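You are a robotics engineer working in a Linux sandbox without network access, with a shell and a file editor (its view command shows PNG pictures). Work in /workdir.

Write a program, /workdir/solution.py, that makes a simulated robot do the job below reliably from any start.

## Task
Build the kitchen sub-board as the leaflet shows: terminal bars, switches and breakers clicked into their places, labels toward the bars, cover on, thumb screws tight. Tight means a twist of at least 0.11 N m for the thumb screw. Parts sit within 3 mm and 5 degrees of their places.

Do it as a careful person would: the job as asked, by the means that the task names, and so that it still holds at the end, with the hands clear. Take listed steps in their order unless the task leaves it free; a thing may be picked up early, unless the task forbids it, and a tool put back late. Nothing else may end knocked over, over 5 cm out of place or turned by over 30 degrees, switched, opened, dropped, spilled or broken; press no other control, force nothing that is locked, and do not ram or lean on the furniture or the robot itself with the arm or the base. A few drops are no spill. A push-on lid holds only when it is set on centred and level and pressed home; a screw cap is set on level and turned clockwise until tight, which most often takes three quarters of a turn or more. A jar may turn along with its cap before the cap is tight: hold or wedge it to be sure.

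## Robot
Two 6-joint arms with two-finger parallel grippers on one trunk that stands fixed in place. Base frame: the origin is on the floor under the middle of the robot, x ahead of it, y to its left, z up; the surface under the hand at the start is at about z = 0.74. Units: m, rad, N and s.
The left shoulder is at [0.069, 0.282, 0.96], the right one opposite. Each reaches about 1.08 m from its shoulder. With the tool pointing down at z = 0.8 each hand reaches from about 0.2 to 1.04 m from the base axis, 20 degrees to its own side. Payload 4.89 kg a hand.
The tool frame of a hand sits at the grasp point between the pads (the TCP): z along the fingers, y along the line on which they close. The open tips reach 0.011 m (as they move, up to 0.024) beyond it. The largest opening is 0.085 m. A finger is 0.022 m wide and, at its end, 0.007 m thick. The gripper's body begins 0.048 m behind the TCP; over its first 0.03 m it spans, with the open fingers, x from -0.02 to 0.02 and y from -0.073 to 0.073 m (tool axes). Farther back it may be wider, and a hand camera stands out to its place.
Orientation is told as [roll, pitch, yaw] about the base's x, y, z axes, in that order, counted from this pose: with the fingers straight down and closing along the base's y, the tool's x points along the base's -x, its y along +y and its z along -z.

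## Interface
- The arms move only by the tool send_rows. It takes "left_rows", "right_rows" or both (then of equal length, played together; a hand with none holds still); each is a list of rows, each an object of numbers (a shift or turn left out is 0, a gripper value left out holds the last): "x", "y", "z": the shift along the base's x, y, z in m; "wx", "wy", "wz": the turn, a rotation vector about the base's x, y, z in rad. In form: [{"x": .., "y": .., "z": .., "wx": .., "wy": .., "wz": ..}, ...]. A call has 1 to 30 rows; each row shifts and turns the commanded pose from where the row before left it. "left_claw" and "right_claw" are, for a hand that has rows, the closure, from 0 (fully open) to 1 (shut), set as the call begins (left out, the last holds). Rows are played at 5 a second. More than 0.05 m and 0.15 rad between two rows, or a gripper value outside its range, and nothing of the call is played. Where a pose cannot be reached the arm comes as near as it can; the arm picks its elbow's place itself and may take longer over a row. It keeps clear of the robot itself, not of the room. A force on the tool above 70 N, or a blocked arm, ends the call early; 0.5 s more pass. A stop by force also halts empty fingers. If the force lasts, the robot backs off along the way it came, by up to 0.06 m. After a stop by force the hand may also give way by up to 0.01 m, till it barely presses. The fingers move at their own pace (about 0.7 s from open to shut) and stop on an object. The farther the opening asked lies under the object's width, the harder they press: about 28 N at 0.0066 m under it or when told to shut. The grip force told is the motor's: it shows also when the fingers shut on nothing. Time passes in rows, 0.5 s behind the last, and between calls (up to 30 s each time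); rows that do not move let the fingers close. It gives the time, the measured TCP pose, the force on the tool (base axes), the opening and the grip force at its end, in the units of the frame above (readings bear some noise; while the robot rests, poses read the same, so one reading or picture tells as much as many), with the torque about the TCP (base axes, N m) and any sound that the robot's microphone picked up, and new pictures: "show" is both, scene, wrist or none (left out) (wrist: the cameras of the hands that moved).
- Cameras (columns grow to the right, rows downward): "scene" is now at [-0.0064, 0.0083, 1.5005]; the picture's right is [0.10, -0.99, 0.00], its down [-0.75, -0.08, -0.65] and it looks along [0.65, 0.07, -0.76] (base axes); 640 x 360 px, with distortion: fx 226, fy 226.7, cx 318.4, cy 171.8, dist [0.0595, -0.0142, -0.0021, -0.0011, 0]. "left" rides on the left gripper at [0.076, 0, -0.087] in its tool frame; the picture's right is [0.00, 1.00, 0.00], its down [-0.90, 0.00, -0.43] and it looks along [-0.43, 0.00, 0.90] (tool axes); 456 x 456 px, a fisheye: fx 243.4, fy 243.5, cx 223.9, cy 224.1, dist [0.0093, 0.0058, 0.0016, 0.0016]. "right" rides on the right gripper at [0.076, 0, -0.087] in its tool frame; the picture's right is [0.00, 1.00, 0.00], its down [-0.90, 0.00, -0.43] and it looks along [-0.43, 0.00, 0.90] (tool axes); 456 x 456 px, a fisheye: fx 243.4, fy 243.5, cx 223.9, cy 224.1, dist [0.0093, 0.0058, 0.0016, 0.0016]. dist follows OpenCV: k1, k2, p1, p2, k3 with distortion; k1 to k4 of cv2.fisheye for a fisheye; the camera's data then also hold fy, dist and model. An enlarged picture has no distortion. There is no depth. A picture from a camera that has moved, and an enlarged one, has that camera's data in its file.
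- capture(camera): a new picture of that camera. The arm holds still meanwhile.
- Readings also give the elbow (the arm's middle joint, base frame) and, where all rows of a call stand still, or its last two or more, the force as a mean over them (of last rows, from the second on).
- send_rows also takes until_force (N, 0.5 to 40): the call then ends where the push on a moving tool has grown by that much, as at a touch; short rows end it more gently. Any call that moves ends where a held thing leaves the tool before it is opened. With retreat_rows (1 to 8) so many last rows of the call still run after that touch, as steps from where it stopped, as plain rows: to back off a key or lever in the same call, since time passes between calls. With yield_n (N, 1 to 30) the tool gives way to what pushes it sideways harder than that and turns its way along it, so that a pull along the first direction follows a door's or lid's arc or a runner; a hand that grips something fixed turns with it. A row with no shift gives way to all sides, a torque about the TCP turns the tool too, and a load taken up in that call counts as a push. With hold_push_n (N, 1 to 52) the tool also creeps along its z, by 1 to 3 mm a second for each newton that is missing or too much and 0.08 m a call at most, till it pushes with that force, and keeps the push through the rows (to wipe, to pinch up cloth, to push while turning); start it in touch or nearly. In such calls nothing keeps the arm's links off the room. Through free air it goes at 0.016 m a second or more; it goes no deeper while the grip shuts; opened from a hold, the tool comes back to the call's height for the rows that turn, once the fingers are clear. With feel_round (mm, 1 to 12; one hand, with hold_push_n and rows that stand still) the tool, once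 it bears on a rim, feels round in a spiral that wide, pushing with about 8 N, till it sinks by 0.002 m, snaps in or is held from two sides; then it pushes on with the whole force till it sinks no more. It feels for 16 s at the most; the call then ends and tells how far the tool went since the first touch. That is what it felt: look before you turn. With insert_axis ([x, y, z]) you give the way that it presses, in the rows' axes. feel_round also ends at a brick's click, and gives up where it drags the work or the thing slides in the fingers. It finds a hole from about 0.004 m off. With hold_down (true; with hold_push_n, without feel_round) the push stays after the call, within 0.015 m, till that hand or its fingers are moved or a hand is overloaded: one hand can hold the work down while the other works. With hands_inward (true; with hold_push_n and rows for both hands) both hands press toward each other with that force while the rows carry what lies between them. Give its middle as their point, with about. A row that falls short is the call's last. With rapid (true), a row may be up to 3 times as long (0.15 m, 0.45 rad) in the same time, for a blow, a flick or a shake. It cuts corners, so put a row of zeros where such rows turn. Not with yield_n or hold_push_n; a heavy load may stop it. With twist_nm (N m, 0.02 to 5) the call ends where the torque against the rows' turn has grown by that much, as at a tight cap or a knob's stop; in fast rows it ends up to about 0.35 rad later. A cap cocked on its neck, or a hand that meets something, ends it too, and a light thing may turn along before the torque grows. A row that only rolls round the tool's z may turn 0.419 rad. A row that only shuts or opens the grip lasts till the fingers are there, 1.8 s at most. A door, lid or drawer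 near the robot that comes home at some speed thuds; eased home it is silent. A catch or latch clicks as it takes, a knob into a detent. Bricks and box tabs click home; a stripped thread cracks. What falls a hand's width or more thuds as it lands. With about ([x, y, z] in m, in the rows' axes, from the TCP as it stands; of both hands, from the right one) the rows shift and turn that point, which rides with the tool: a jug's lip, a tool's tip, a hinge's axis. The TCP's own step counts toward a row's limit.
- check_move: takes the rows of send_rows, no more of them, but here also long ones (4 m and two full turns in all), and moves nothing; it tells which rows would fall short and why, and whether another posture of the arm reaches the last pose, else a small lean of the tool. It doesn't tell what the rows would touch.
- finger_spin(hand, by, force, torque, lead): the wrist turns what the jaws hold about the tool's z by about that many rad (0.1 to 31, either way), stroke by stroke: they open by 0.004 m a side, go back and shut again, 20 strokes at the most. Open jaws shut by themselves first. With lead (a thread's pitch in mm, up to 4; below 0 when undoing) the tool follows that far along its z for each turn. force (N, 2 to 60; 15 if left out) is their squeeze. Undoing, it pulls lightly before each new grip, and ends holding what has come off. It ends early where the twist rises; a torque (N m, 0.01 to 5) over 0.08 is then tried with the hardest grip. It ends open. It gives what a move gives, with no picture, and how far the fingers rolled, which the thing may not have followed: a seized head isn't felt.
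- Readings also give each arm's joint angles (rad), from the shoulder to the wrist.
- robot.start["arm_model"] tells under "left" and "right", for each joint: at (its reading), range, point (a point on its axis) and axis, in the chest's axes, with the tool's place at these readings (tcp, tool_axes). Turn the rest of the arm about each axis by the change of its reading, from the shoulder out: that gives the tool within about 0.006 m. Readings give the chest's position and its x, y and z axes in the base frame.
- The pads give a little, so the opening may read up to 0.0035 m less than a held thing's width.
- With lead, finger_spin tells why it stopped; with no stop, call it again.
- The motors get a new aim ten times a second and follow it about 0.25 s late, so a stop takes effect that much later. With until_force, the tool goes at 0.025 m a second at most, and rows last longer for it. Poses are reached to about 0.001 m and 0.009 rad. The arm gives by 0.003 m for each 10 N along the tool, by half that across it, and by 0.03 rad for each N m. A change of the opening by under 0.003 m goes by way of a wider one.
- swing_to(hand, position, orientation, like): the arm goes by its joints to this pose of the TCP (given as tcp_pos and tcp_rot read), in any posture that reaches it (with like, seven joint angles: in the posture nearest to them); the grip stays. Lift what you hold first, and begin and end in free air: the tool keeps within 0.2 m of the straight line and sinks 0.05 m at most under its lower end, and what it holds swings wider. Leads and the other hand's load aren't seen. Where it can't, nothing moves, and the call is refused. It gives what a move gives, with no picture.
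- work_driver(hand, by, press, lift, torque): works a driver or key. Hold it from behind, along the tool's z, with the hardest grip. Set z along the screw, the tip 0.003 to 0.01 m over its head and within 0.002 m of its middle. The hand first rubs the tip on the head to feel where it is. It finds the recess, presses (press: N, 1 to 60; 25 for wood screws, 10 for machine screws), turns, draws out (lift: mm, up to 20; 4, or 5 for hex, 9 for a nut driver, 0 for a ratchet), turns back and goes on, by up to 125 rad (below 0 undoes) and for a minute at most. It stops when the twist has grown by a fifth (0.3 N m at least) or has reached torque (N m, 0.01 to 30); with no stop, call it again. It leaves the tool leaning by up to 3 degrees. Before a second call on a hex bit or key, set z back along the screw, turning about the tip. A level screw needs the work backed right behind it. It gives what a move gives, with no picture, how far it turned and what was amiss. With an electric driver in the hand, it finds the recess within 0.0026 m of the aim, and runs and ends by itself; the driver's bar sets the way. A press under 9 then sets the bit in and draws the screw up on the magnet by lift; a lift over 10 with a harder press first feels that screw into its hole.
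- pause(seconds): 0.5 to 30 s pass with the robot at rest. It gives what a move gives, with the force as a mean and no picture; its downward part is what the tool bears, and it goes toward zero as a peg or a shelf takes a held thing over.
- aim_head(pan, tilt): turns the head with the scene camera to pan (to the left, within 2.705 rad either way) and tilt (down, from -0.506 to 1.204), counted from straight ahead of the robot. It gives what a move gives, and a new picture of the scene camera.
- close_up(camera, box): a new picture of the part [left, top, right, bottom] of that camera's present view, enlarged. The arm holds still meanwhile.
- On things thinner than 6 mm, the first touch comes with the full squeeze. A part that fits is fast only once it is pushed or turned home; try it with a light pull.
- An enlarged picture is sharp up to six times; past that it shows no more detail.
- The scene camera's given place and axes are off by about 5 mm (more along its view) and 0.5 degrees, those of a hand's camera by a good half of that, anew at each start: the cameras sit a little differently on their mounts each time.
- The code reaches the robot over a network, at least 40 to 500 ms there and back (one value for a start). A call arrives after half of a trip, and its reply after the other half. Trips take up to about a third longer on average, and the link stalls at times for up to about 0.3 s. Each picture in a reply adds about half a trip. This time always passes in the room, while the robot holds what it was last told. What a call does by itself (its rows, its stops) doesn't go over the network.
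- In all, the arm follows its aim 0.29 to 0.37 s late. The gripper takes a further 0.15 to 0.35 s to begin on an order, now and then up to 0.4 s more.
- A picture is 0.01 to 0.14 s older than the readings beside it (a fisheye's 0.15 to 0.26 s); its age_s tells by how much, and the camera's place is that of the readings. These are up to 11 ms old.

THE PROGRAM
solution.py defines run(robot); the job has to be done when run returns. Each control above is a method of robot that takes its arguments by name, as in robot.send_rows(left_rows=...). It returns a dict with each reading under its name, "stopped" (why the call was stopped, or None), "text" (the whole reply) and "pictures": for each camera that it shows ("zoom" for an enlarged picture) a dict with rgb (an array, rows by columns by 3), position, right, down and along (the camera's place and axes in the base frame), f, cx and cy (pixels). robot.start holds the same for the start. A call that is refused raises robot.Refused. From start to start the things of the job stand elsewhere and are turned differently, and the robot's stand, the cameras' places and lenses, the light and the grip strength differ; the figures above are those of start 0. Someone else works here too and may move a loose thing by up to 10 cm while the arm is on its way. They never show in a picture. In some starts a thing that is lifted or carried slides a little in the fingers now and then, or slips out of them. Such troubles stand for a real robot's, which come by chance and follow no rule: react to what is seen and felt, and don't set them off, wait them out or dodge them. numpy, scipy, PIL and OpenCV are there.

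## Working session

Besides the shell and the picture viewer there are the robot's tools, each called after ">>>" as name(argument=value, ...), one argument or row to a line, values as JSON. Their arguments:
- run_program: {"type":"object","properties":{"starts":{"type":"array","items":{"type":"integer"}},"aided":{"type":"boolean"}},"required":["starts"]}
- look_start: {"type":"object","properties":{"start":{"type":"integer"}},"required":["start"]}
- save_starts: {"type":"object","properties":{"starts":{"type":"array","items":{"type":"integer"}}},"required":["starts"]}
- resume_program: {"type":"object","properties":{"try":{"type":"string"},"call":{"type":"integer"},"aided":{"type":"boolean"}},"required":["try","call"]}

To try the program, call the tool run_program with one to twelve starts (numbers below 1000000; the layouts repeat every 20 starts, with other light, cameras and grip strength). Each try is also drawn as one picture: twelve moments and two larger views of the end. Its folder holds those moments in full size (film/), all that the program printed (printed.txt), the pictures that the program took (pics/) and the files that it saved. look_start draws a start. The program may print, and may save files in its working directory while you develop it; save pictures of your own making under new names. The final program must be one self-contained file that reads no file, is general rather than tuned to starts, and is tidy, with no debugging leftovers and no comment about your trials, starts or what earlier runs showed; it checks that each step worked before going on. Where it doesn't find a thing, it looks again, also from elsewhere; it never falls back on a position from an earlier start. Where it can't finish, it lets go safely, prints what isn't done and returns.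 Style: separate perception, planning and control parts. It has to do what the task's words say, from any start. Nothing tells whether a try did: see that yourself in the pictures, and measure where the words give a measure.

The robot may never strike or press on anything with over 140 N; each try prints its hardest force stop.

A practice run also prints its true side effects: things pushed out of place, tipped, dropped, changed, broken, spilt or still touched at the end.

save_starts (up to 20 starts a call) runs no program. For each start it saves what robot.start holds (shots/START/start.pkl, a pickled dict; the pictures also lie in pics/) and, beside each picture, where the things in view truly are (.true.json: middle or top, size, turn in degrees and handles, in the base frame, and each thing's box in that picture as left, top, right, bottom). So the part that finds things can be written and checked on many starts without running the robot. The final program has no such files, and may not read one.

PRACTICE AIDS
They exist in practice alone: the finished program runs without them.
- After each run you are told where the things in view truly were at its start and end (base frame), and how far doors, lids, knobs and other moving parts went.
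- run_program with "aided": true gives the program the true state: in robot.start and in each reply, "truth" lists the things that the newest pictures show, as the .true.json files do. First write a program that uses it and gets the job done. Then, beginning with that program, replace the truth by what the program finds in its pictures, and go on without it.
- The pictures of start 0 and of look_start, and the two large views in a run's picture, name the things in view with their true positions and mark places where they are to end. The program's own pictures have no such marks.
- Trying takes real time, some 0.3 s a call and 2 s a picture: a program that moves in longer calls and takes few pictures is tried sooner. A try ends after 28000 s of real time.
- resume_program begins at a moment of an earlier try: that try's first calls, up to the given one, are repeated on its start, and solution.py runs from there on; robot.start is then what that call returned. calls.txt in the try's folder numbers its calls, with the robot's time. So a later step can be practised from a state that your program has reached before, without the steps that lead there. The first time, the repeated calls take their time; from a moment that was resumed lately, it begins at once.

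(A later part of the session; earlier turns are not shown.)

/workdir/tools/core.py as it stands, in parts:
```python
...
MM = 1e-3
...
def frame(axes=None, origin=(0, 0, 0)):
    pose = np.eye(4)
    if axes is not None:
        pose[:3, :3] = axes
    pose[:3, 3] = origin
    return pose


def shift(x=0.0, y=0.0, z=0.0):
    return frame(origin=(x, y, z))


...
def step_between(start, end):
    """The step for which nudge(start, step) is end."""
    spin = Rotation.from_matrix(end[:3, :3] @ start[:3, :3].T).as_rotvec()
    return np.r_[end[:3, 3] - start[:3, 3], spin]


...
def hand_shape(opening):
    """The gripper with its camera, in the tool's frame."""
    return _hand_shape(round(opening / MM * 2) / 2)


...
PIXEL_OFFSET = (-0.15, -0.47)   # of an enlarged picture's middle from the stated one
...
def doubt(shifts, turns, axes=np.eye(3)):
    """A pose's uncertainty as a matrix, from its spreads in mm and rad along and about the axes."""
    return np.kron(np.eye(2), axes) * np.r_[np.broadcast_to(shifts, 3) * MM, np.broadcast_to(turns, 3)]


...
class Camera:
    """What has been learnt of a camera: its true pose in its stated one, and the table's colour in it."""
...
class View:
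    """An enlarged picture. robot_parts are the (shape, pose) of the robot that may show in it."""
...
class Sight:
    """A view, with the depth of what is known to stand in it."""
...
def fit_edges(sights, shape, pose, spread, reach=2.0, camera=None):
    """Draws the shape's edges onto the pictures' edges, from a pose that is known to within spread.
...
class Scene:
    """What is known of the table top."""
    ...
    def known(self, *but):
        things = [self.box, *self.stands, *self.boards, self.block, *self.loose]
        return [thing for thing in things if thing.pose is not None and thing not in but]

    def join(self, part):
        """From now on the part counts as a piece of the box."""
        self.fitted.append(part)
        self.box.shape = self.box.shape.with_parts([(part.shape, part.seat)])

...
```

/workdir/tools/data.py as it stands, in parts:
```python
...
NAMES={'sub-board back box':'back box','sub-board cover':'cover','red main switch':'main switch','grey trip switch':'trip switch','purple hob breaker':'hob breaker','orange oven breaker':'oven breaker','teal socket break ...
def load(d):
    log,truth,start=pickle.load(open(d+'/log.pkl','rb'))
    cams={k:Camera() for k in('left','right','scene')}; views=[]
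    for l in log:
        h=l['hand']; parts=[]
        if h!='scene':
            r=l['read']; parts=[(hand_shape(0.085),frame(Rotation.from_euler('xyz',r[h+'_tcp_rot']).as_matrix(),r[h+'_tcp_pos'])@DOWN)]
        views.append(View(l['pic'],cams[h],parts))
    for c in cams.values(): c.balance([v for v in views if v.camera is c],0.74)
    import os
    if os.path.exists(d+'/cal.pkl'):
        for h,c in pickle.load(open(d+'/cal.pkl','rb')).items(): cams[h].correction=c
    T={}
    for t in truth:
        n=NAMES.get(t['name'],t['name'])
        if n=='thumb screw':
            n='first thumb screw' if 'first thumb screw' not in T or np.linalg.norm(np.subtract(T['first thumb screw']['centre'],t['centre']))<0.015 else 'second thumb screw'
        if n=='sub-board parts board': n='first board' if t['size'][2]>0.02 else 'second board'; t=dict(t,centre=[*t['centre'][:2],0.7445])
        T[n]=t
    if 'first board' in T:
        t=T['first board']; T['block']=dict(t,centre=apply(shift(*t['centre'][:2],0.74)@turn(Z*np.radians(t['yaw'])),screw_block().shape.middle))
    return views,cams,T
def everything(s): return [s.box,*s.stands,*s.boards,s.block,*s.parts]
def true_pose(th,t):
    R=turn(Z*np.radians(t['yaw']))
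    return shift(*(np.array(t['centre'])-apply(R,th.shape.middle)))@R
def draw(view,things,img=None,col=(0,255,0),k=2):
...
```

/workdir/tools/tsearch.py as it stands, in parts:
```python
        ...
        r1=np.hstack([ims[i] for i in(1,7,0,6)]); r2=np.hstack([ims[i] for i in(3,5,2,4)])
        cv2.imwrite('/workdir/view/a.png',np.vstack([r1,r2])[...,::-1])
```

```bash
cd /workdir; cat tools/s1.txt tools/s2.txt; d=$(ls -d runs/*_start131 | tail -1); wc $d/log.txt; head -70 $d/log.txt | cut -c1-170
```

```text
== 100 134s y-0.72..0.65
  !other stand  e0.54 c0.54 s1.0 29s d [ 0 22  3] yaw +18 tilt 0/0
== 101 183s y-0.72..0.65
== 102 139s y-0.72..0.70
  !leaflet stan e0.76 c0.76 s1.0  9s d [-3 -1  1] yaw -6 tilt 0/0
  !other stand  e0.62 c0.62 s1.0 33s d [-106   -4    2] yaw +1 tilt 2/0
== 103 121s y-0.72..0.55
  !second thumb e0.53 c0.45 s1.0  9s d [ 7 -2  6] yaw +8 tilt 92/0
  !second board e0.36 c0.73 s0.6  7s d [41  1 -2] yaw +0 tilt 0/0
  !block        e0.41 c0.22 s1.0  1s d [42  2 -3] yaw +0 tilt 0/0
== 104 103s y-0.72..0.65
  !second thumb e0.51 c0.46 s1.0  3s d [1 6 6] yaw -9 tilt 95/0
  !second board e0.55 c0.71 s0.7  7s d [92  0 -2] yaw +0 tilt 0/0
  !block        e0.14 c0.18 s0.6  1s d [-185 -743    1] yaw -179 tilt 0/0
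== 105 173s y-0.72..0.60
  !second thumb e0.59 c0.59 s1.0  9s d [7 0 4] yaw +14 tilt 83/0
== 106 227s y-0.72..0.65
== 107 178s y-0.72..0.55
== 108 205s y-0.72..0.70
== 109 184s y-0.72..0.60
== 110 126s y-0.72..0.55
  !second thumb e0.60 c0.43 s1.0 12s d [-2  7  8] yaw -13 tilt 97/0
== 111 119s y-0.72..0.55
== 112 202s y-0.72..0.75
  !other stand  e0.53 c0.53 s1.0 36s d [-2 21  0] yaw -164 tilt 0/0
  !second thumb e0.52 c0.49 s1.0 11s d [9 3 4] yaw -9 tilt 97/0
== 113 152s y-0.72..0.65
  !other stand  e0.61 c0.61 s1.0 33s d [-97  -4  -2] yaw +1 tilt 2/0
  !blue termina e0.33 c0.33 s1.0  3s d [6 2 9] yaw -8 tilt 22/0
  !first thumb  e0.80 c0.78 s1.0  1s d [-1 -1  8] yaw -2 tilt 1/0
== 114 113s y-0.72..0.70
  !other stand  e0.65 c0.65 s1.0 24s d [-104    5   -1] yaw -1 tilt 1/0
== 115 156s y-0.72..0.65
  !other stand  e0.73 c0.73 s1.0 10s d [-108    3    3] yaw -1 tilt 1/0
  !blue termina e0.55 c0.49 s1.0  6s d [0 0 1] yaw -0 tilt 15/0
== 116 173s y-0.72..0.65
== 117 189s y-0.72..0.60
== 118 205s y-0.72..0.55
== 119 198s y-0.72..0.75
  !other stand  e0.61 c0.61 s1.0 36s d [-120    0    0] yaw +1 tilt 0/0
  !second board e0.39 c0.76 s0.7 18s d [45 26  2] yaw -90 tilt 0/0
  !block        e0.10 c0.16 s1.0  2s d [  16 -122    2] yaw -90 tilt 0/0
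  496  8471 45233 runs/012_start131/log.txt
 23    37   spot back box e0.72 c0.72 s1.0 [578.0 -34.0 773.5] y-90.3 t0.3 | true d[-2.0 -4.0 -1.5] y-90 t0 8s
 23    37   spot leaflet s e0.74 c0.74 s1.0 [908.6 -55.1 873.2] y-95.1 t0.8 10s
 23    37   spot other sta e0.00 c0.00 s0.0 None 9s
 23    37   spot other sta e0.56 c0.56 s1.0 [1047.8 -449.2 872.9] y0.3 t1.4 7s
 23    37   spot other sta e0.42 c0.42 s0.9 [573.2 375.7 872.5] y90.4 t0.2 7s
 23    37   spot other sta e0.41 c0.41 s1.0 [908.5 534.3 871.3] y-31.9 t0.2 9s
 23    37 == calibrating the left camera
 27    77   drift [-0.6 0.5 0.2 -1.0 1.3 0.8]
 31    86   drift [0.3 -0.5 0.3 -0.5 -0.3 0.1]
 33    92   drift [-0.5 -0.8 -0.1 -0.5 -0.3 0.8]
 33    92   cal True 5 [3.1 0.1 -3.3 -2.1 -2.7 0.7] [579.6 -30.1 775.2] y-90.2 t0.0 | true d[-0.4 -0.1 0.2] y-90 t0
 33    92 == calibrating the right camera
 38   112   drift [-0.1 -0.6 -0.1 -0.9 -0.3 -1.5]
 44   126   cal True 5 [-1.9 0.7 1.1 -6.2 12.0 0.1] [580.9 -31.3 774.7] y-89.9 t0.0 | true d[0.9 -1.3 -0.3] y-90 t0
 44   126   spot blue term e0.62 c0.53 s1.0 [916.1 212.9 753.0] y117.3 t2.6 | true d[-0.9 -0.1 1.0] y-63 t0 5s
 47   145   spot blue term e0.88 c0.65 s1.0 [914.5 213.3 757.9] y117.3 t2.1 | true d[-2.5 0.3 5.9] y-63 t0 1s
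 47   145   see blue term v******* e0.68 c0.60 s1.0 [916.4 213.0 753.5] y117.0 t0.9 | true d[-0.6 0.0 1.5] y-63 t0
 47   145   spot green ter e0.57 c0.61 s1.0 [845.9 226.0 753.0] y32.3 t0.6 | true d[-0.1 -0.0 1.0] y-148 t0 4s
 47   145   spot green ter e0.36 c0.22 s1.0 [563.8 -408.7 746.1] y-179.8 t106.0 | true d[-282.2 -634.7 -5.9] y-148 t0 2s
 49   157   spot green ter e0.73 c0.68 s1.0 [844.9 226.1 754.5] y30.8 t1.1 | true d[-1.1 0.1 2.5] y-148 t0 1s
 49   157   see green ter v******* e0.59 c0.62 s1.0 [845.5 226.0 753.3] y31.3 t0.8 | true d[-0.5 -0.0 1.3] y-148 t0
 49   157   spot main swit e0.80 c0.67 s1.0 [723.7 -422.4 784.7] y-108.8 t0.8 | true d[1.7 -1.4 -2.3] y-109 t0 6s
 49   157   spot hob break e0.81 c0.76 s1.0 [556.2 -336.2 784.4] y-89.9 t1.2 | true d[1.2 -1.2 -2.6] y-90 t0 4s
 49   157   spot oven brea e0.73 c0.67 s1.0 [696.4 -274.7 784.6] y-89.9 t1.0 | true d[1.4 -1.7 -2.4] y-90 t0 7s
 49   157   spot socket br e0.76 c0.64 s1.0 [556.3 -398.3 784.6] y-89.6 t1.5 | true d[1.3 -1.3 -2.4] y-90 t0 4s
 49   157   spot light bre e0.74 c0.64 s1.0 [696.4 -336.6 784.5] y-90.0 t0.3 | true d[1.4 -1.6 -2.5] y-90 t0 7s
 49   157   spot cover e0.68 c0.68 s1.0 [566.7 274.7 777.0] y-90.1 t0.3 | true d[-0.3 -0.3 1.0] y-90 t0 6s
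 49   157   spot cover e0.00 c0.00 s0.0 None 5s
 49   157   spot cover e0.00 c0.00 s0.0 None 5s
 51   190   spot cover e0.56 c0.59 s1.0 [576.0 274.2 775.8] y-90.3 t0.1 | true d[9.0 -0.8 -0.2] y-90 t0 2s
 51   190   see cover v****** e0.67 c0.67 s1.0 [566.8 274.4 776.3] y-90.0 t0.3 | true d[-0.2 -0.6 0.3] y-90 t0
 51   190   spot trip swit e0.76 c0.68 s1.0 [554.3 -221.5 784.9] y104.3 t0.3 | true d[1.3 -1.5 -2.1] y104 t0 5s
 51   190   spot first thu e0.65 c0.71 s1.0 [717.3 417.5 753.8] y28.4 t4.5 | true d[-0.7 -1.5 -0.2] y-127 t0 3s
 51   190   spot second th e0.58 c0.68 s1.0 [663.1 122.9 752.3] y25.2 t5.6 | true d[1.1 -1.1 -1.7] y1 t0 4s
 51   190   spot second th e0.50 c0.56 s0.2 [1029.7 -275.7 759.6] y-177.5 t84.8 | true d[367.7 -399.7 5.6] y1 t0 1s
 51   190   spot second th e0.69 c0.50 s0.2 [1088.1 -266.4 753.8] y-57.7 t107.7 | true d[426.1 -390.4 -0.2] y1 t0 1s
 51   190   spot second th e0.00 c0.00 s0.0 None 2s
 51   190   spot second th e0.25 c0.32 s0.5 [818.7 -258.7 756.8] y87.9 t107.6 | true d[156.7 -382.7 2.8] y1 t0 2s
 53   220   spot second th e0.65 c0.82 s1.0 [660.3 122.9 759.2] y26.2 t11.3 | true d[-1.7 -1.1 5.2] y1 t0 1s
 53   220   see second th v****** e0.60 c0.74 s1.0 [662.9 123.1 752.5] y26.7 t5.7 | true d[0.9 -0.9 -1.5] y1 t0
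 53   220   spot first boa e0.82 c0.85 s0.7 [626.5 -336.3 742.6] y90.1 t0.1 3s
 53   220   spot second bo e0.00 c0.00 s0.0 None 4s
 53   220   spot second bo e0.46 c0.71 s0.3 [627.6 276.4 742.9] y89.0 t0.2 5s
 53   220   block e0.59 c0.78 s1.0 [715.6 333.9 755.5] y-90.6 t0.2
 53   220 == fitting the blue terminal bar
 53   220   plan left seat w14/28 tcp [6 -0 30] z [-0.26 0.00 -0.97] lean 0.25/0.26 roll -1.1/-1.2 8s
 54   248     l 3 {'left_claw': 0.67} [564.1 126.1 1087.9] F [-0 -1 -0] Tz 0.06 w28.3 g0  
 56   252   drift [0.1 -0.7 0.2 0.4 -0.8 -0.5]
 56   252   see blue term v24 e0.98 c0.60 s1.0 [916.8 213.1 753.3] y116.5 t0.9 | true d[-0.2 0.1 1.3] y-63 t0
 58   254   see blue term v25 e0.95 c0.62 s1.0 [916.5 213.0 753.1] y116.5 t0.5 | true d[-0.5 0.0 1.1] y-63 t0
 60   257     l 8 {'until_force': 4} [914.5 217.6 770.6] F [1 -0 -1] Tz 0.02 w28.3 g0  
 61   260     l 3 {'left_claw': 1.0} [914.5 217.5 770.5] F [-0 0 0] Tz 0.03 w14.1 g29  
 64   265   see blue term v26 e0.87 c0.59 s0.9 [633.0 10.7 875.2] y89.8 t0.4 | true d[0.0 -0.3 0.2] y-90 t0
 64   265   held True [-0.3 -0.0 0.1] [1 4 2]
 64   265   see back box v26 e0.72 c0.77 s0.9 [579.9 -30.2 775.1] y-90.1 t0.0 | true d[-0.1 -0.2 0.1] y-90 t0
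 66   270     l 18 {'until_force': 4} [636.4 17.2 854.9] F [-1 0 1] Tz 0.03 w0.1 g22 stopped in row 10 (left hand): the held thing left the tool; the comma 
 66   270 !! insert it slipped out of the fingers
 66   270   RECOVER
 84   302   see back box v**** e0.59 c0.71 s1.0 [580.9 -31.8 774.5] y-89.8 t0.1 | true d[0.9 -1.8 -0.5] y-90 t0
 84   302   see blue term v**** e0.28 c0.32 s1.0 [618.6 9.0 826.9] y92.9 t5.3 | true d[-16.4 -3.0 48.9] y-90 t0
 84   302   see green ter v****** e0.54 c0.57 s1.0 [845.9 226.0 753.2] y31.8 t0.7 | true d[-0.1 -0.0 1.2] y-148 t0
 84   302   see main swit v**** e0.82 c0.67 s1.0 [723.7 -422.7 784.9] y-108.7 t0.8 | true d[1.7 -1.7 -2.1] y-109 t0
 84   302   see trip swit v**** e0.76 c0.70 s1.0 [554.3 -221.9 784.6] y104.5 t0.1 | true d[1.3 -1.9 -2.4] y104 t0
 84   302   see hob break v**** e0.79 c0.77 s1.0 [556.3 -336.8 784.4] y-90.1 t0.8 | true d[1.3 -1.8 -2.6] y-90 t0
 84   302   see oven brea v**** e0.75 c0.68 s1.0 [696.5 -274.8 784.6] y-89.9 t0.6 | true d[1.5 -1.8 -2.4] y-90 t0
 84   302   see socket br v**** e0.76 c0.66 s1.0 [556.1 -399.0 784.3] y-90.3 t0.9 | true d[1.1 -2.0 -2.7] y-90 t0
 84   302   see light bre v**** e0.75 c0.65 s1.0 [696.6 -336.8 784.5] y-89.8 t0.6 | true d[1.6 -1.8 -2.5] y-90 t0
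 84   302   see cover v***** e0.71 c0.65 s1.0 [566.9 274.5 776.5] y-90.2 t0.9 | true d[-0.1 -0.5 0.5] y-90 t0
 84   302   see first thu v**** e0.65 c0.67 s1.0 [717.6 417.7 753.9] y32.0 t2.8 | true d[-0.4 -1.3 -0.1] y-127 t0
 84   302   see second th v***** e0.61 c0.66 s1.0 [662.8 123.3 752.7] y26.7 t5.7 | true d[0.8 -0.7 -1.3] y1 t0
```

```bash
cd /workdir && d=runs/012_start131; tail -n +71 $d/log.txt | grep -v -E 'drift|v\*\*\*' | sed -E 's/left_|right_//; s/ \| true//; s/Tz [-0-9.]+ //; s/stopped in row/st/' | cut -c1-150 | head -132
```

```text
 84   302   spot blue term e0.19 c0.09 s0.7 [880.4 239.1 745.1] y-61.0 t96.5 d[245.4 227.1 -32.9] y-90 t0 5s
 84   302   spot blue term e0.16 c0.12 s1.0 [819.7 161.2 757.5] y104.8 t11.6 d[184.7 149.2 -20.5] y-90 t0 5s
 84   302   spot blue term e0.52 c0.17 s1.0 [1123.3 524.6 754.2] y2.6 t32.2 d[488.3 512.6 -23.8] y-90 t0 2s
 84   302   spot blue term e0.34 c0.12 s1.0 [885.3 544.2 752.5] y-8.2 t107.9 d[250.3 532.2 -25.5] y-90 t0 5s
 84   302   spot blue term e0.00 c0.00 s0.0 None 5s
 87   339   spot blue term e0.06 c-0.00 s0.0 [1108.2 542.7 757.3] y105.9 t0.1 d[473.2 530.7 -20.7] y-90 t0 2s
 87   339   FIND
104   374   spot blue term e0.17 c0.12 s0.9 [878.3 241.3 749.4] y-61.3 t88.0 d[243.3 229.3 -28.6] y-90 t0 6s
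104   374   spot blue term e0.20 c0.16 s0.9 [852.6 230.4 739.9] y-158.9 t92.6 d[217.6 218.4 -38.1] y-90 t0 5s
104   374   spot blue term e0.09 c0.10 s1.0 [794.0 70.3 761.6] y21.9 t8.0 d[159.0 58.3 -16.4] y-90 t0 4s
104   374   spot blue term e0.27 c0.07 s1.0 [789.8 178.3 752.5] y-102.1 t95.8 d[154.8 166.3 -25.5] y-90 t0 5s
104   374   spot blue term e0.54 c0.19 s1.0 [1111.2 524.2 754.0] y175.2 t32.6 d[476.2 512.2 -24.0] y-90 t0 2s
107   407   spot blue term e0.03 c-0.00 s0.0 [1101.9 540.2 751.7] y85.9 t90.2 d[466.9 528.2 -26.3] y-90 t0 1s
126   445   spot blue term e0.54 c0.19 s1.0 [1111.2 524.2 754.0] y175.2 t32.6 d[476.2 512.2 -24.0] y-90 t0 2s
126   445   spot blue term e0.19 c0.16 s0.8 [864.6 234.9 739.8] y-167.1 t93.3 d[229.6 222.9 -38.2] y-90 t0 7s
126   445   spot blue term e0.52 c0.18 s1.0 [1081.1 523.8 754.6] y0.8 t34.4 d[446.1 511.8 -23.4] y-90 t0 5s
126   445   spot blue term e0.11 c0.09 s1.0 [795.3 69.4 762.2] y21.2 t16.3 d[160.3 57.4 -15.8] y-90 t0 7s
126   445   spot blue term e0.00 c0.00 s0.0 None 7s
129   481   spot blue term e0.06 c-0.00 s0.0 [1095.1 542.6 756.9] y119.0 t1.4 d[460.1 530.6 -21.1] y-90 t0 1s
131   484   spot blue term e0.29 c-0.00 s0.1 [1065.3 510.0 754.7] y85.3 t12.1 d[430.3 498.0 -23.3] y-90 t0 1s
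131   484   spot blue term e0.47 c0.44 s1.0 [635.5 10.3 777.9] y92.2 t4.3 d[0.5 -1.7 -0.1] y-90 t0 39s
131   484   spot blue term e0.47 c0.45 s1.0 [635.8 10.0 777.3] y91.6 t3.8 d[0.8 -2.0 -0.7] y-90 t0 47s
133   518   spot blue term e0.51 c0.74 s1.0 [622.2 11.4 787.9] y89.2 t163.1 d[-12.8 -0.6 9.9] y-90 t0 12s
133   518   plan left DOWN at [707 8 746] w60/74 tcp [0 18 3] z [0.00 -0.87 0.50] lean 0.75/0.52 roll 0.2/0.4 8s
134   546     l 3 {'claw': 0.13} [536.7 11.4 1088.3] F [0 0 -1] w73.4 g0  
136   550   see blue term v57 e0.68 c0.28 s1.0 [638.3 11.7 786.1] y93.3 t167.1 d[3.3 -0.3 8.1] y-90 t0
136   550   plan left DOWN at [726 19 746] w60/74 tcp [-0 -18 -3] z [0.00 0.71 0.71] lean 0.61/0.79 roll 0.5/1.1 10s
138   566   see blue term v58 e0.69 c0.75 s1.0 [629.4 12.1 778.8] y86.5 t129.2 d[-5.6 0.1 0.8] y-90 t0
138   566   plan left DOWN at [707 8 746] w60/74 tcp [0 18 4] z [0.00 -0.97 0.26] lean 0.43/0.26 roll 0.3/0.4 6s
140   577   see blue term v59 e0.49 c0.32 s1.0 [637.5 13.7 783.0] y90.1 t121.0 d[2.5 1.7 5.0] y-90 t0
140   577   FIND
147   594   spot blue term e0.04 c0.14 s0.3 [934.9 289.5 758.2] y-68.0 t79.4 d[299.9 277.5 -19.8] y-90 t0 2s
147   594   spot blue term e0.55 c0.23 s1.0 [868.6 523.4 753.9] y174.5 t34.9 d[233.6 511.4 -24.1] y-90 t0 1s
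147   594   spot blue term e0.26 c0.15 s1.0 [823.8 237.4 748.4] y43.1 t86.2 d[188.8 225.4 -29.6] y-90 t0 2s
147   594   spot blue term e0.08 c0.17 s1.0 [794.5 61.9 765.1] y17.1 t3.7 d[159.5 49.9 -12.9] y-90 t0 3s
147   594   spot blue term e0.38 c0.17 s1.0 [807.2 125.5 756.5] y53.8 t48.7 d[172.2 113.5 -21.5] y-90 t0 3s
150   617   spot blue term e0.51 c0.26 s1.0 [850.1 542.9 757.5] y-0.5 t6.2 d[215.1 530.9 -20.5] y-90 t0 1s
150   617   spot blue term e0.55 c0.51 s1.0 [635.6 9.7 776.9] y91.2 t4.9 d[0.6 -2.3 -1.1] y-90 t0 27s
150   617   spot blue term e0.56 c0.50 s1.0 [636.4 9.5 776.9] y91.1 t1.8 d[1.4 -2.5 -1.1] y-90 t0 31s
152   651   spot blue term e0.77 c0.78 s1.0 [627.7 11.9 774.8] y84.1 t151.8 d[-7.3 -0.1 -3.2] y-90 t0 13s
152   651 !! plan_transfer there is no way to grasp it
152   651   RECOVER
169   712   spot blue term e0.10 c0.14 s1.0 [795.5 60.4 763.3] y21.6 t2.6 d[160.5 48.4 -14.7] y-90 t0 5s
169   712   spot blue term e0.29 c0.11 s1.0 [817.8 127.1 746.9] y84.3 t101.2 d[182.8 115.1 -31.1] y-90 t0 4s
169   712   spot blue term e0.29 c0.11 s1.0 [1065.2 524.8 752.7] y173.6 t33.0 d[430.2 512.8 -25.3] y-90 t0 2s
169   712   spot blue term e0.00 c0.03 s1.0 [934.3 265.0 758.0] y-130.8 t86.3 d[299.3 253.0 -20.0] y-90 t0 5s
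169   712   spot blue term e0.18 c0.21 s0.9 [840.8 226.6 739.5] y-140.4 t80.1 d[205.8 214.6 -38.5] y-90 t0 5s
169   712   FIND
187   776   spot blue term e0.11 c0.12 s1.0 [794.7 52.0 758.6] y152.1 t14.5 d[159.7 40.0 -19.4] y-90 t0 4s
187   776   spot blue term e0.30 c0.10 s1.0 [819.1 131.8 745.8] y85.9 t101.7 d[184.1 119.8 -32.2] y-90 t0 4s
187   776   spot blue term e0.29 c0.13 s1.0 [1077.5 523.9 753.8] y173.6 t35.0 d[442.5 511.9 -24.2] y-90 t0 2s
187   776   spot blue term e0.29 c0.11 s1.0 [902.3 529.4 746.9] y6.2 t36.6 d[267.3 517.4 -31.1] y-90 t0 5s
187   776   spot blue term e0.23 c0.10 s1.0 [977.5 537.9 751.6] y179.6 t89.0 d[342.5 525.9 -26.4] y-90 t0 4s
207   836   spot blue term e0.07 c0.09 s1.0 [792.9 59.4 762.0] y22.6 t6.4 d[157.9 47.4 -16.0] y-90 t0 8s
207   836   spot blue term e0.22 c0.19 s1.0 [822.5 126.0 750.7] y80.6 t7.7 d[187.5 114.0 -27.3] y-90 t0 8s
207   836   spot blue term e0.18 c0.06 s1.0 [1079.0 524.3 748.6] y-124.3 t88.9 d[444.0 512.3 -29.4] y-90 t0 5s
207   836   spot blue term e0.00 c0.00 s0.0 None 6s
207   836   spot blue term e0.00 c0.00 s0.0 None 7s
207   836   spot blue term e0.48 c0.47 s1.0 [634.5 10.9 778.4] y91.4 t9.0 d[-0.5 -1.1 0.4] y-90 t0 35s
207   836   spot blue term e0.49 c0.47 s1.0 [636.4 10.2 777.0] y90.2 t0.8 d[1.4 -1.8 -1.0] y-90 t0 34s
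210   873   spot blue term e0.82 c0.62 s1.0 [629.8 9.6 788.6] y-93.6 t9.6 d[-5.2 -2.4 10.6] y-90 t0 11s
210   873   plan left seat w14/28 tcp [0 0 31] z [0.00 0.00 -1.00] lean 0.17/0.00 roll -1.3/-1.1 5s
211   897     l 3 {'claw': 0.67} [537.9 11.0 1090.5] F [-0 -1 -0] w28.5 g0  
213   902   see blue term v91 e0.76 c0.56 s1.0 [633.9 16.2 786.5] y-90.4 t9.8 d[-1.1 4.2 8.5] y-90 t0
213   902   plan left seat w14/28 tcp [0 0 35] z [0.00 0.00 -1.00] lean 0.17/0.00 roll -1.1/-1.1 3s
215   908   see blue term v92 e0.83 c0.54 s1.0 [634.3 15.5 787.2] y-90.7 t10.3 d[-0.7 3.5 9.2] y-90 t0
217   910   see blue term v93 e0.75 c0.62 s1.0 [636.9 16.2 786.2] y-91.0 t5.8 d[1.9 4.2 8.2] y-90 t0
217   910   plan left seat w14/28 tcp [0 0 35] z [0.00 0.00 -1.00] lean 0.10/0.00 roll -1.1/-1.1 5s
219   918   see blue term v94 e0.90 c0.53 s1.0 [634.8 15.5 786.7] y-90.0 t6.4 d[-0.2 3.5 8.7] y-90 t0
221   920   see blue term v95 e0.88 c0.61 s1.0 [635.1 15.4 785.5] y-90.1 t5.9 d[0.1 3.4 7.5] y-90 t0
224   924     l 6 {'until_force': 4} [635.6 13.6 808.7] F [0 0 1] w28.5 g0  
227   928     l 3 {'claw': 1.0} [635.6 12.5 807.9] F [-0 -1 -1] w13.4 g30  
230   931   see blue term v96 e0.90 c0.55 s0.9 [637.1 7.4 869.9] y-90.1 t5.6 d[0.1 -0.6 -0.1] y-90 t6
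230   931   held True [-6.3 -0.2 7.0] [-8 -98 -1]
230   931   see back box v96 e0.83 c0.75 s0.7 [579.7 -30.2 774.9] y-90.1 t0.0 d[-0.3 -0.2 -0.1] y-90 t0
232   938     l 17 {'until_force': 4} [633.3 13.9 815.6] F [0 0 1] w13.4 g30  
234   939   see blue term v97 e0.94 c0.52 s0.9 [632.6 12.2 792.3] y-90.0 t0.2 d[-0.4 -0.8 0.3] y-90 t0
234   939   held True [-0.0 0.0 -0.3] [1 -0 -1]
234   939   see back box v97 e0.86 c0.65 s0.4 [579.7 -30.3 775.2] y-90.1 t0.0 d[-0.3 -0.3 0.2] y-90 t0
235   941     l 2 {'until_force': 4} [635.1 13.2 817.4] F [1 -0 -0] w13.4 g30  
236   941   see blue term v98 e0.96 c0.50 s0.9 [634.6 11.6 788.0] y-90.1 t0.2 d[-0.4 -0.4 -0.0] y-90 t0
236   941   held True [-0.1 0.1 -0.1] [-1 -0 2]
236   941   see back box v98 e0.87 c0.64 s0.4 [579.6 -30.4 775.1] y-90.1 t0.0 d[-0.4 -0.4 0.1] y-90 t0
241   948     l 7 {'until_force': 12.0} [635.4 13.0 806.6] F [-0 1 1] w13.4 g30 st 7 (left hand): the force on the tool changed by as much snap
242   949     l 5 {'until_force': 3} [635.4 12.9 806.6] F [0 0 -1] w13.4 g30 st 4 (left hand): the force on the tool changed by as much 
242   949   push True [0.3 -0.3 0.7 3.3 3.0 -0.2]
243   951     l 3 {'claw': 0.78} [635.1 12.0 806.5] F [0 -0 0] w19.0 g0  
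245   954     l 3 {'claw': 0.29} [637.0 11.4 828.7] F [-0 -0 0] w59.4 g0  
246   954   see back box v99 e0.87 c0.72 s0.4 [579.6 -30.3 775.0] y-90.1 t0.1 d[-0.4 -0.3 0.0] y-90 t0
246   954   see blue term v99 e0.93 c0.53 s1.0 [634.9 11.6 777.3] y-89.9 t0.5 d[-0.1 -0.4 0.3] y-90 t0
246   954   confirm True [-0.1 0.3 0.9 4.3 5.7 3.8]
246   954 == fitting the green terminal bar
246   954   plan left seat w60/74 tcp [0 0 28] z [0.00 0.00 -1.00] lean 0.03/0.00 roll -0.9/0.5 6s
247   963     l 3 {'claw': 0.13} [637.0 11.4 828.7] F [-0 -0 -0] w74.6 g0  
249   967   see green ter v100 e0.75 c0.74 s1.0 [845.3 225.8 753.3] y31.0 t1.1 d[-0.7 -0.2 1.3] y-148 t0
251   968   see green ter v101 e0.94 c0.78 s1.0 [845.7 225.9 752.7] y31.1 t1.1 d[-0.3 -0.1 0.7] y-148 t0
255   974     l 5 {'until_force': 4} [846.3 226.4 768.5] F [-0 0 -0] w74.6 g0  
257   978     l 3 {'claw': 1.0} [846.1 225.4 767.5] F [-1 0 0] w60.2 g30  
260   984   see green ter v102 e0.83 c0.73 s1.0 [632.1 -74.9 873.9] y89.7 t1.0 d[0.1 0.1 -0.1] y-90 t1
260   984   held True [-0.1 -0.2 -0.2] [-1 13 0]
260   984   see back box v102 e0.75 c0.73 s0.7 [579.9 -29.9 775.5] y-90.2 t0.1 d[-0.1 0.1 0.5] y-90 t0
262   990     l 18 {'until_force': 4} [634.6 -70.5 804.1] F [0 0 -1] w60.2 g30  
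264   992   see green ter v103 e0.83 c0.70 s1.0 [634.8 -70.7 795.4] y89.7 t0.3 d[0.8 -0.7 -0.6] y-90 t2
264   992   held True [-0.2 0.1 0.6] [-1 -2 0]
264   992   see back box v103 e0.70 c0.71 s0.5 [579.7 -29.8 775.5] y-90.2 t0.2 d[-0.3 0.2 0.5] y-90 t0
265   994     l 2 {'until_force': 4} [636.0 -71.9 802.4] F [0 1 -1] w60.2 g29  
266   994   see green ter v104 e0.87 c0.64 s1.0 [636.1 -72.3 787.4] y89.8 t0.9 d[1.1 -0.3 0.4] y-90 t2
266   994   held True [0.4 -0.2 -0.3] [0 21 -1]
266   994   see back box v104 e0.61 c0.71 s0.6 [579.9 -29.8 775.2] y-90.2 t0.3 d[-0.1 0.2 0.2] y-90 t0
268   999     l 6 {'until_force': 12.0} [634.7 -72.2 791.3] F [2 0 1] w60.2 g30 st 6 (left hand): the force on the tool changed by as much snap
269  1000     l 5 {'until_force': 3} [634.8 -72.2 791.3] F [1 1 -0] w60.2 g30 st 3 (left hand): the force on the tool changed by as much 
269  1000   push True [0.3 -0.6 -0.3 -3.8 7.1 1.6]
270  1002     l 3 {'claw': 0.24} [634.7 -72.2 791.3] F [0 -0 0] w64.9 g0  
272  1004   see back box v105 e0.72 c0.69 s0.4 [579.8 -29.8 774.9] y-90.3 t0.0 d[-0.2 0.2 -0.1] y-90 t0
272  1004   see green ter v105 e0.89 c0.64 s1.0 [635.0 -72.3 776.8] y89.8 t0.5 d[-0.0 -0.3 -0.2] y-90 t0
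272  1004   confirm True [0.2 0.3 0.7 5.0 -12.0 -3139.2]
272  1004 == fitting the main switch
272  1004   plan right seat w45/59 tcp [0 0 69] z [0.00 0.00 -1.00] lean 0.01/0.00 roll 1.5/1.0 2s
274  1015     r 3 {'claw': 0.31} [420.8 -642.5 1088.7] F [0 0 -0] w59.1 g0  
276  1019   see main swit v106 e0.95 c0.68 s1.0 [723.7 -421.6 784.0] y-109.0 t0.5 d[1.7 -0.6 -3.0] y-109 t0
278  1021   see main swit v107 e0.97 c0.66 s1.0 [723.8 -421.8 783.6] y-108.7 t0.4 d[1.8 -0.8 -3.4] y-109 t0
279  1024     r 8 {'until_force': 4} [726.9 -421.9 815.5] F [-1 -0 -1] w59.1 g0  
280  1025 !! pick a finger met something on the way down
280  1025   RECOVER
299  1064   plan right seat w35/49 tcp [0 0 73] z [0.00 0.00 -1.00] lean 0.01/0.00 roll -0.1/-0.5 0s
300  1076     r 3 {'claw': 0.42} [580.8 -458.4 1092.8] F [-1 0 1] w49.4 g0  
302  1080   see main swit v116 e0.94 c0.69 s1.0 [721.9 -423.2 784.0] y-108.7 t0.5 d[-0.1 -2.2 -3.0] y-109 t0
304  1082   see main swit v117 e0.97 c0.68 s1.0 [721.3 -423.2 784.3] y-108.8 t0.5 d[-0.7 -2.2 -2.7] y-109 t0
308  1088     r 8 {'until_force': 4} [721.5 -423.6 819.1] F [-1 -0 -0] w49.4 g0  
313  1094     r 3 {'claw': 1.0} [721.2 -423.2 820.0] F [0 0 0] w35.3 g30  
316  1100   see main swit v118 e0.73 c0.70 s1.0 [566.9 19.7 903.1] y-89.4 t2.0 d[-0.1 -1.3 -3.9] y-90 t1
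316  1100   held True [1.8 -0.3 0.9] [-22 32 -11]
```

```bash
cd /workdir && d=runs/012_start131; awk '$1>=316 || !($1+0>0)' $d/log.txt | grep -v -E 'drift|v\*\*\*|  spot|claw.: 0\.[0-9]' | sed -E 's/left_|right_//; s/ \| true//; s/Tz [-0-9.]+ //; s/stopped in row/st/; s/ \(right hand\): the force on the tool changed by as much//; s/until_force/uf/' | cut -c1-130 | head -96
```

```text
316  1100   see main swit v118 e0.73 c0.70 s1.0 [566.9 19.7 903.1] y-89.4 t2.0 d[-0.1 -1.3 -3.9] y-90 t1
316  1100   held True [1.8 -0.3 0.9] [-22 32 -11]
316  1100   see back box v118 e0.71 c0.72 s0.7 [580.2 -31.9 774.3] y-89.9 t0.0 d[0.2 -1.9 -0.7] y-90 t0
318  1107     r 19 {'uf': 4} [564.4 20.0 847.2] F [0 -0 -3] w35.3 g30  
319  1107   see main swit v119 e0.79 c0.73 s1.0 [565.2 17.4 810.9] y-89.6 t0.7 d[0.2 -1.6 -3.1] y-91 t2
319  1107   held True [-0.6 -0.7 -0.2] [3 -9 -4]
319  1107   see back box v119 e0.70 c0.67 s0.6 [580.0 -31.9 773.4] y-90.0 t0.1 d[0.0 -1.9 -1.6] y-90 t0
323  1113     r 7 {'uf': 20.0} [566.6 24.2 841.0] F [-0 -0 -2] w35.3 g30 st 7 (right hand): the force on the tool changed by as mu
324  1114   push False [1.3 -0.3 10.5 2.1 3.2 -1.2]
325  1115     r 1 {'uf': 4} [565.5 22.6 846.2] F [-0 0 -2] w35.3 g30  
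326  1115   see main swit v120 e0.83 c0.76 s1.0 [565.4 20.2 810.4] y-89.9 t1.0 d[0.4 -1.8 -3.6] y-91 t1
326  1115   held True [0.9 -0.4 -0.6] [6 15 -3]
326  1115   see back box v120 e0.76 c0.65 s0.6 [580.0 -32.0 774.2] y-90.0 t0.1 d[0.0 -2.0 -0.8] y-90 t0
331  1123     r 7 {'uf': 24.0} [565.6 24.6 834.7] F [-1 -1 -1] w35.3 g29 st 7 (right hand): the force on the tool changed by as mu
332  1124     r 5 {'uf': 3} [565.6 24.5 834.7] F [-0 -0 -3] w35.3 g29 st 4 (right hand): the force on the tool changed by as muc 
332  1124   push True [0.2 0.2 -1.8 0.2 4.7 2.0]
336  1129   see back box v121 e0.68 c0.72 s0.6 [580.4 -32.2 774.0] y-90.0 t0.0 d[0.4 -2.2 -1.0] y-90 t0
336  1129   see main swit v121 e0.89 c0.73 s1.0 [566.3 22.2 799.8] y-90.6 t0.4 d[0.3 -1.8 -2.2] y-91 t1
336  1129   confirm True [-0.1 0.1 -0.7 4.4 -5.7 -9.7]
336  1129 == fitting the trip switch
336  1129   plan right seat w45/59 tcp [0 0 69] z [0.00 0.00 -1.00] lean 0.01/0.00 roll -1.4/1.1 1s
338  1136   see trip swit v122 e0.86 c0.67 s1.0 [551.6 -221.4 784.1] y104.7 t0.4 d[-1.4 -1.4 -2.9] y104 t0
340  1138   see trip swit v123 e0.96 c0.68 s1.0 [551.4 -221.4 783.6] y104.6 t0.5 d[-1.6 -1.4 -3.4] y104 t0
342  1142     r 8 {'uf': 4} [552.5 -221.7 814.3] F [1 0 1] w59.7 g0  
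345  1146     r 3 {'claw': 1.0} [550.9 -221.1 815.1] F [-0 1 1] w44.8 g30  
349  1158   see trip swit v124 e0.84 c0.59 s0.9 [568.6 -15.1 902.8] y-89.8 t0.3 d[1.6 -0.1 -3.2] y-90 t1
349  1158   held True [0.8 -1.6 -0.1] [-4 -1 -6]
349  1158   see back box v124 e0.78 c0.70 s0.7 [581.7 -30.1 788.9] y-90.1 t0.0 d[1.7 -0.1 13.9] y-90 t0
351  1165     r 19 {'uf': 4} [565.5 -13.4 843.5] F [-1 -0 -1] w44.8 g30  
352  1165   see trip swit v125 e0.77 c0.54 s0.9 [567.6 -13.6 812.1] y-89.9 t0.4 d[1.6 0.4 -2.9] y-90 t1
352  1165   held True [-0.1 -0.2 0.1] [2 5 1]
352  1165   see back box v125 e0.68 c0.67 s0.6 [581.9 -30.4 788.8] y-90.0 t0.2 d[1.9 -0.4 13.8] y-90 t0
357  1174     r 7 {'uf': 20.0} [566.3 -12.0 830.0] F [-5 2 14] w44.8 g30  snap
358  1175     r 5 {'uf': 3} [566.4 -11.9 830.0] F [-3 0 -1] w44.8 g30 st 3 (right hand): the force on the tool changed by as muc 
358  1175   push True [0.3 0.6 -2.3 0.5 2.2 1.4]
362  1180   see back box v126 e0.72 c0.65 s0.6 [582.0 -30.3 788.7] y-90.0 t0.2 d[2.0 -0.3 13.7] y-90 t0
362  1180   see trip swit v126 e0.88 c0.65 s1.0 [568.1 -12.0 798.9] y-90.0 t0.7 d[2.1 0.0 -3.1] y-90 t0
362  1180   confirm True [-0.7 -0.1 -1.8 -3.1 10.1 -0.4]
362  1180 == fitting the hob breaker
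362  1180   plan right seat w45/59 tcp [0 0 69] z [0.00 0.00 -1.00] lean 0.01/0.00 roll 1.7/1.1 1s
365  1188   see hob break v127 e0.65 c0.75 s1.0 [556.2 -336.4 784.3] y-89.7 t1.7 d[1.2 -1.4 -2.7] y-90 t0
367  1189   see hob break v128 e0.79 c0.81 s1.0 [556.6 -336.0 783.7] y-89.5 t1.7 d[1.6 -1.0 -3.3] y-90 t0
372  1197     r 8 {'uf': 4} [557.5 -333.8 816.7] F [-0 -0 -1] w59.2 g0  
375  1201     r 3 {'claw': 1.0} [556.5 -336.0 815.3] F [-0 -0 3] w44.8 g30  
378  1206   see hob break v129 e0.75 c0.56 s0.8 [569.3 -39.9 901.0] y-89.4 t1.4 d[1.3 1.1 -6.0] y-90 t1
378  1206   held True [-2.5 -0.8 2.6] [-21 -12 -10]
378  1206   see back box v129 e0.80 c0.68 s0.7 [581.6 -30.0 788.8] y-89.9 t0.1 d[1.6 0.0 13.8] y-90 t0
380  1213     r 18 {'uf': 4} [567.1 -44.2 844.1] F [-0 -0 -1] w44.8 g30  
381  1213   see hob break v130 e0.75 c0.54 s0.8 [569.1 -41.4 809.7] y-89.8 t0.5 d[1.1 1.6 -6.3] y-91 t2
381  1213   held True [-0.5 0.1 0.2] [4 -7 -1]
381  1213   see back box v130 e0.72 c0.64 s0.6 [581.7 -30.5 787.8] y-89.9 t0.2 d[1.7 -0.5 12.8] y-90 t0
386  1222     r 7 {'uf': 20.0} [565.2 -41.0 830.8] F [2 2 0] w44.8 g29 st 7 (right hand): the force on the tool changed by as muc 
387  1224     r 5 {'uf': 3} [565.2 -40.9 830.9] F [-0 1 -1] w44.8 g29 st 4 (right hand): the force on the tool changed by as muc 
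387  1224   push True [-0.7 1.2 -3.3 8.3 2.6 5.2]
391  1228   see back box v131 e0.72 c0.64 s0.8 [581.8 -30.5 788.5] y-89.9 t0.3 d[1.8 -0.5 13.5] y-90 t0
391  1228   see hob break v131 e0.86 c0.66 s1.0 [567.3 -39.4 798.7] y-90.3 t1.0 d[2.3 0.6 -4.3] y-90 t1
391  1228   confirm True [-0.5 -0.0 -1.9 14.9 11.3 -6.8]
391  1228 == fitting the oven breaker
391  1228   plan right seat w45/59 tcp [0 0 69] z [0.00 0.00 -1.00] lean 0.01/0.01 roll 1.6/1.2 2s
393  1236   see oven brea v132 e0.83 c0.72 s1.0 [696.6 -274.2 784.2] y-89.6 t1.5 d[1.6 -1.2 -2.8] y-90 t0
395  1238   see oven brea v133 e0.88 c0.75 s1.0 [696.7 -274.0 783.8] y-89.9 t1.3 d[1.7 -1.0 -3.2] y-90 t0
397  1242     r 8 {'uf': 4} [696.5 -273.5 817.1] F [0 -0 -0] w60.1 g0  
401  1247     r 3 {'claw': 1.0} [696.7 -273.4 815.1] F [1 -0 -0] w44.4 g30  
403  1252     r 11 {} [565.4 -59.0 932.7] F [-1 -0 -0] w0.1 g20 st 11 (right hand): the held thing left the tool; the comm thud
403  1252 !! insert it slipped out of the fingers
403  1252   RECOVER
422  1292   see oven brea v** e0.50 c0.26 s1.0 [557.5 -57.8 899.8] y-91.9 t10.9 d[-79.5 114.2 121.8] y-90 t0
422  1292   plan right seat w45/59 tcp [0 0 69] z [0.00 0.00 -1.00] lean 0.01/0.00 roll 1.4/1.2 0s
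425  1320   see oven brea v142 e0.93 c0.78 s1.0 [638.9 -172.3 775.6] y-90.2 t0.4 d[1.9 -0.3 -2.4] y-90 t0
427  1321   see oven brea v143 e0.97 c0.74 s1.0 [638.9 -172.1 774.5] y-90.0 t0.5 d[1.9 -0.1 -3.5] y-90 t0
429  1325     r 8 {'uf': 4} [638.3 -171.5 806.1] F [0 -0 -1] w58.9 g0  
434  1332     r 3 {'claw': 1.0} [638.7 -172.4 806.2] F [0 0 0] w45.0 g30  
437  1337   see oven brea v144 e0.56 c0.56 s0.8 [564.8 -58.2 897.5] y-89.2 t3.4 d[0.8 1.8 -7.5] y-90 t1
437  1337   held True [-0.0 -0.1 4.5] [-18 56 -9]
437  1337   see back box v144 e0.80 c0.71 s0.5 [581.6 -30.4 788.8] y-89.8 t0.0 d[1.6 -0.4 13.8] y-90 t0
439  1343     r 18 {'uf': 4} [569.1 -64.1 846.2] F [0 0 -1] w45.0 g30  
441  1345   see oven brea v145 e0.77 c0.48 s0.8 [570.2 -62.5 818.1] y-89.8 t2.5 d[1.2 1.5 -5.9] y-90 t3
441  1345   held True [-1.2 -0.2 -2.2] [0 -47 1]
441  1345   see back box v145 e0.70 c0.62 s0.6 [581.7 -30.3 788.7] y-90.0 t0.1 d[1.7 -0.3 13.7] y-90 t0
442  1348     r 2 {'uf': 4} [564.4 -61.3 845.6] F [-0 1 -2] w45.0 g29  
444  1349   see oven brea v146 e0.71 c0.47 s0.8 [566.4 -58.9 818.2] y-89.8 t0.3 d[1.4 1.1 -5.8] y-90 t2
444  1349   held True [-0.2 -0.3 -0.3] [-0 4 -0]
444  1349   see back box v146 e0.72 c0.64 s0.6 [581.8 -30.2 788.7] y-90.0 t0.2 d[1.8 -0.2 13.7] y-90 t0
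445  1352     r 2 {'uf': 4} [566.8 -61.2 843.0] F [-0 -2 -2] w45.0 g29  
446  1352   see oven brea v147 e0.74 c0.51 s0.8 [569.2 -60.7 811.9] y-90.7 t0.7 d[2.2 -0.7 -3.1] y-91 t1
446  1352   held True [1.7 -1.2 -2.5] [15 -3 7]
446  1352   see back box v147 e0.72 c0.62 s0.6 [581.6 -30.6 788.3] y-89.8 t0.1 d[1.6 -0.6 13.3] y-90 t0
446  1352 !! insert held as it is, the hand has no room at the seat
446  1352   RECOVER
446  1352   SET_DOWN
448  1356   see oven brea v148 e0.87 c0.51 s0.8 [569.8 -57.2 901.6] y-90.4 t1.0 d[1.8 -0.2 -2.4] y-91 t1
448  1356   held True [-0.2 -0.3 -0.1] [4 -6 -4]
451  1366     r 7 {'uf': 3} [559.4 -268.0 815.4] F [-1 1 -0] w45.0 g30 st 7 (right hand): the force on the tool changed by as muc 
472  1407   plan right seat w45/59 tcp [0 0 69] z [0.00 0.00 -1.00] lean 0.01/0.01 roll -0.1/1.2 1s
475  1431   see oven brea v157 e0.96 c0.73 s1.0 [560.9 -270.4 784.0] y179.5 t0.4 d[0.9 -2.4 -3.0] y179 t0
477  1433   see oven brea v158 e0.97 c0.71 s1.0 [560.0 -270.5 783.6] y179.5 t0.6 d[-0.0 -2.5 -3.4] y179 t0
```

```bash
cd /workdir/tools && export OMP_NUM_THREADS=1 OPENBLAS_NUM_THREADS=1 && cat >> data.py <<'EOF'
class Run:
    def __init__(self,tag):
        self.d=tag if '/' in str(tag) else sorted(glob.glob('/workdir/runs/*_start%s'%tag))[-1]
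        self.L=pickle.load(open(self.d+'/log.pkl','rb')); self.V=self.L['views']; self.end=self.L['states'][max(self.L['states'])][1]
        self.cams={h:Camera(*c) for h,c in self.end['cams'].items()}; self.cams['scene']=Camera(table=self.end['head'])
    def view(self,i):
        r=self.V[i]; S=r['stated']
        pic=dict(rgb=cv2.imdecode(r['png'],1),right=S[:3,0],down=S[:3,1],along=S[:3,2],position=S[:3,3],f=r['f'],cx=r['centre'][0]-PIXEL_OFFSET[0],cy=r['centre'][1]-PIXEL_OFFSET[1])
        return View(pic,self.cams[r['hand']],[] if r['tool'] is None else [(hand_shape(r['opening']),r['tool'])])
    def scene(self,i,after=True):
        r=self.V[i]; s=Scene(); s.table_z=self.end['table_z']; P=dict(r['before'])
        if after: P.update({n:p for n,p,*_ in r['fits']})
        for t in everything(s): t.pose=P.get(t.name)
        for p in s.parts:
            if p.name in r['fitted']: s.join(p)
        return s
    def truth(self,i): return {NAMES.get(k,k):v for k,v in self.V[i]['truth'].items()}
    def show(self,idx,k=1,cols=4,overlay=True):
        ims=[]
        for i in idx:
            v=self.view(i); s=self.scene(i); im=draw(v,[t for t in s.known() if 'stand' not in t.name] if overlay else [],k=k); im=cv2.resize(im,(456*k,456*k)) if im.shape[:2]!=(456*k,456*k) else im
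            cv2.putText(im,str(i),(4,16),0,0.5,(255,255,0),1); ims.append(im)
        cols=min(cols,len(ims)); ims+=[ims[0]*0]*(-len(ims)%cols)
        cv2.imwrite('/workdir/view/a.png',np.vstack([np.hstack(ims[j:j+cols]) for j in range(0,len(ims),cols)])[...,::-1])
EOF
cat > show.py <<'EOF'
from data import *
a=sys.argv[1:]; k=2 if 'big' in a else 1; ov='raw' not in a; a=[x for x in a if x not in('big','raw')]
Run(a[0]).show([int(x) for x in a[1:]],k,2 if k==2 else 4,ov)
EOF
cat > t1.py <<'EOF'
from data import *
R=Run(131); s=Scene(); P=true_pose(s.box,R.truth(10)['back box'][0]); print(R.truth(10)['back box'][0]['centre'],R.view(10).size)
for h,idx,sv in(('left',range(10,15),range(0,4)),('right',range(15,20),range(4,8))):
    cam=R.cams[h]; c0=cam.correction.copy(); print(h,step_between(frame(),c0)*1e3)
    for name,ii in(('cal',list(idx)),('cal+survey',list(idx)+list(sv))):
      for dz in(-4,0,4):
        cam.correction=c0@shift(z=dz*MM); sg=[Sight(R.view(i),[]) for i in ii]
        for rep in range(2): f=fit_edges(sg,s.box.shape,P,doubt((5,5,4),(0.001,0.001,0.05)),reach=2,camera=cam)
        print('  ',name,dz,step_between(frame(),cam.correction)*1e3,step_between(P,f.pose)[[0,1,2,5]]*1e3,'e%.2f'%f.edges)
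    cam.correction=c0
R.show([15,16,17,18],1)
EOF
python t1.py
```

```text
[0.58, -0.03, 0.775] [456 456]
left [ 3.11  0.14 -3.35 -2.08 -2.75  0.74]
   cal -4 [ 3.17  0.12 -3.35 -2.17 -2.96  1.23] [-0.37 -0.11  0.19 -3.48] e0.75
   cal 0 [ 3.15  0.12 -3.35 -2.17 -2.89  1.16] [-0.37 -0.12  0.19 -3.37] e0.75
   cal 4 [ 3.17  0.13 -3.35 -2.15 -2.94  1.14] [-0.37 -0.12  0.19 -3.4 ] e0.75
   cal+survey -4 [ 4.93  0.28 -3.46 -1.93 -8.92  8.  ] [ -0.32  -0.1    0.22 -12.12] e0.66
   cal+survey 0 [ 3.05  0.12 -3.38 -2.17 -2.48 -1.18] [-0.39 -0.11  0.22 -1.03] e0.70
   cal+survey 4 [ 3.06  0.03 -3.37 -2.42 -2.51 -1.19] [-0.39 -0.11  0.2  -1.02] e0.70
right [-1.88  0.74  1.06 -6.24 12.03  0.11]
   cal -4 [ 0.04  1.25  0.65 -3.41 10.14  0.53] [-0.02 -0.38 -0.65  0.96] e0.78
   cal 0 [-0.01  1.23  0.65 -3.47 10.31  0.33] [-0.02 -0.38 -0.65  1.21] e0.78
   cal 4 [ 0.04  0.76  0.83 -5.08 10.02 -0.35] [-0.   -0.34 -0.64  1.45] e0.79
   cal+survey -4 [ 0.89  2.02  0.64 -0.87  7.32  1.05] [-0.01 -0.4  -0.61 -0.37] e0.76
   cal+survey 0 [-0.19  1.13  0.72 -3.69 11.04 -4.52] [-0.03 -0.39 -0.71  6.12] e0.73
   cal+survey 4 [  0.86  -1.79   1.61 -13.51   6.99   1.44] [-0.04 -0.24 -0.73 -1.47] e0.60
```

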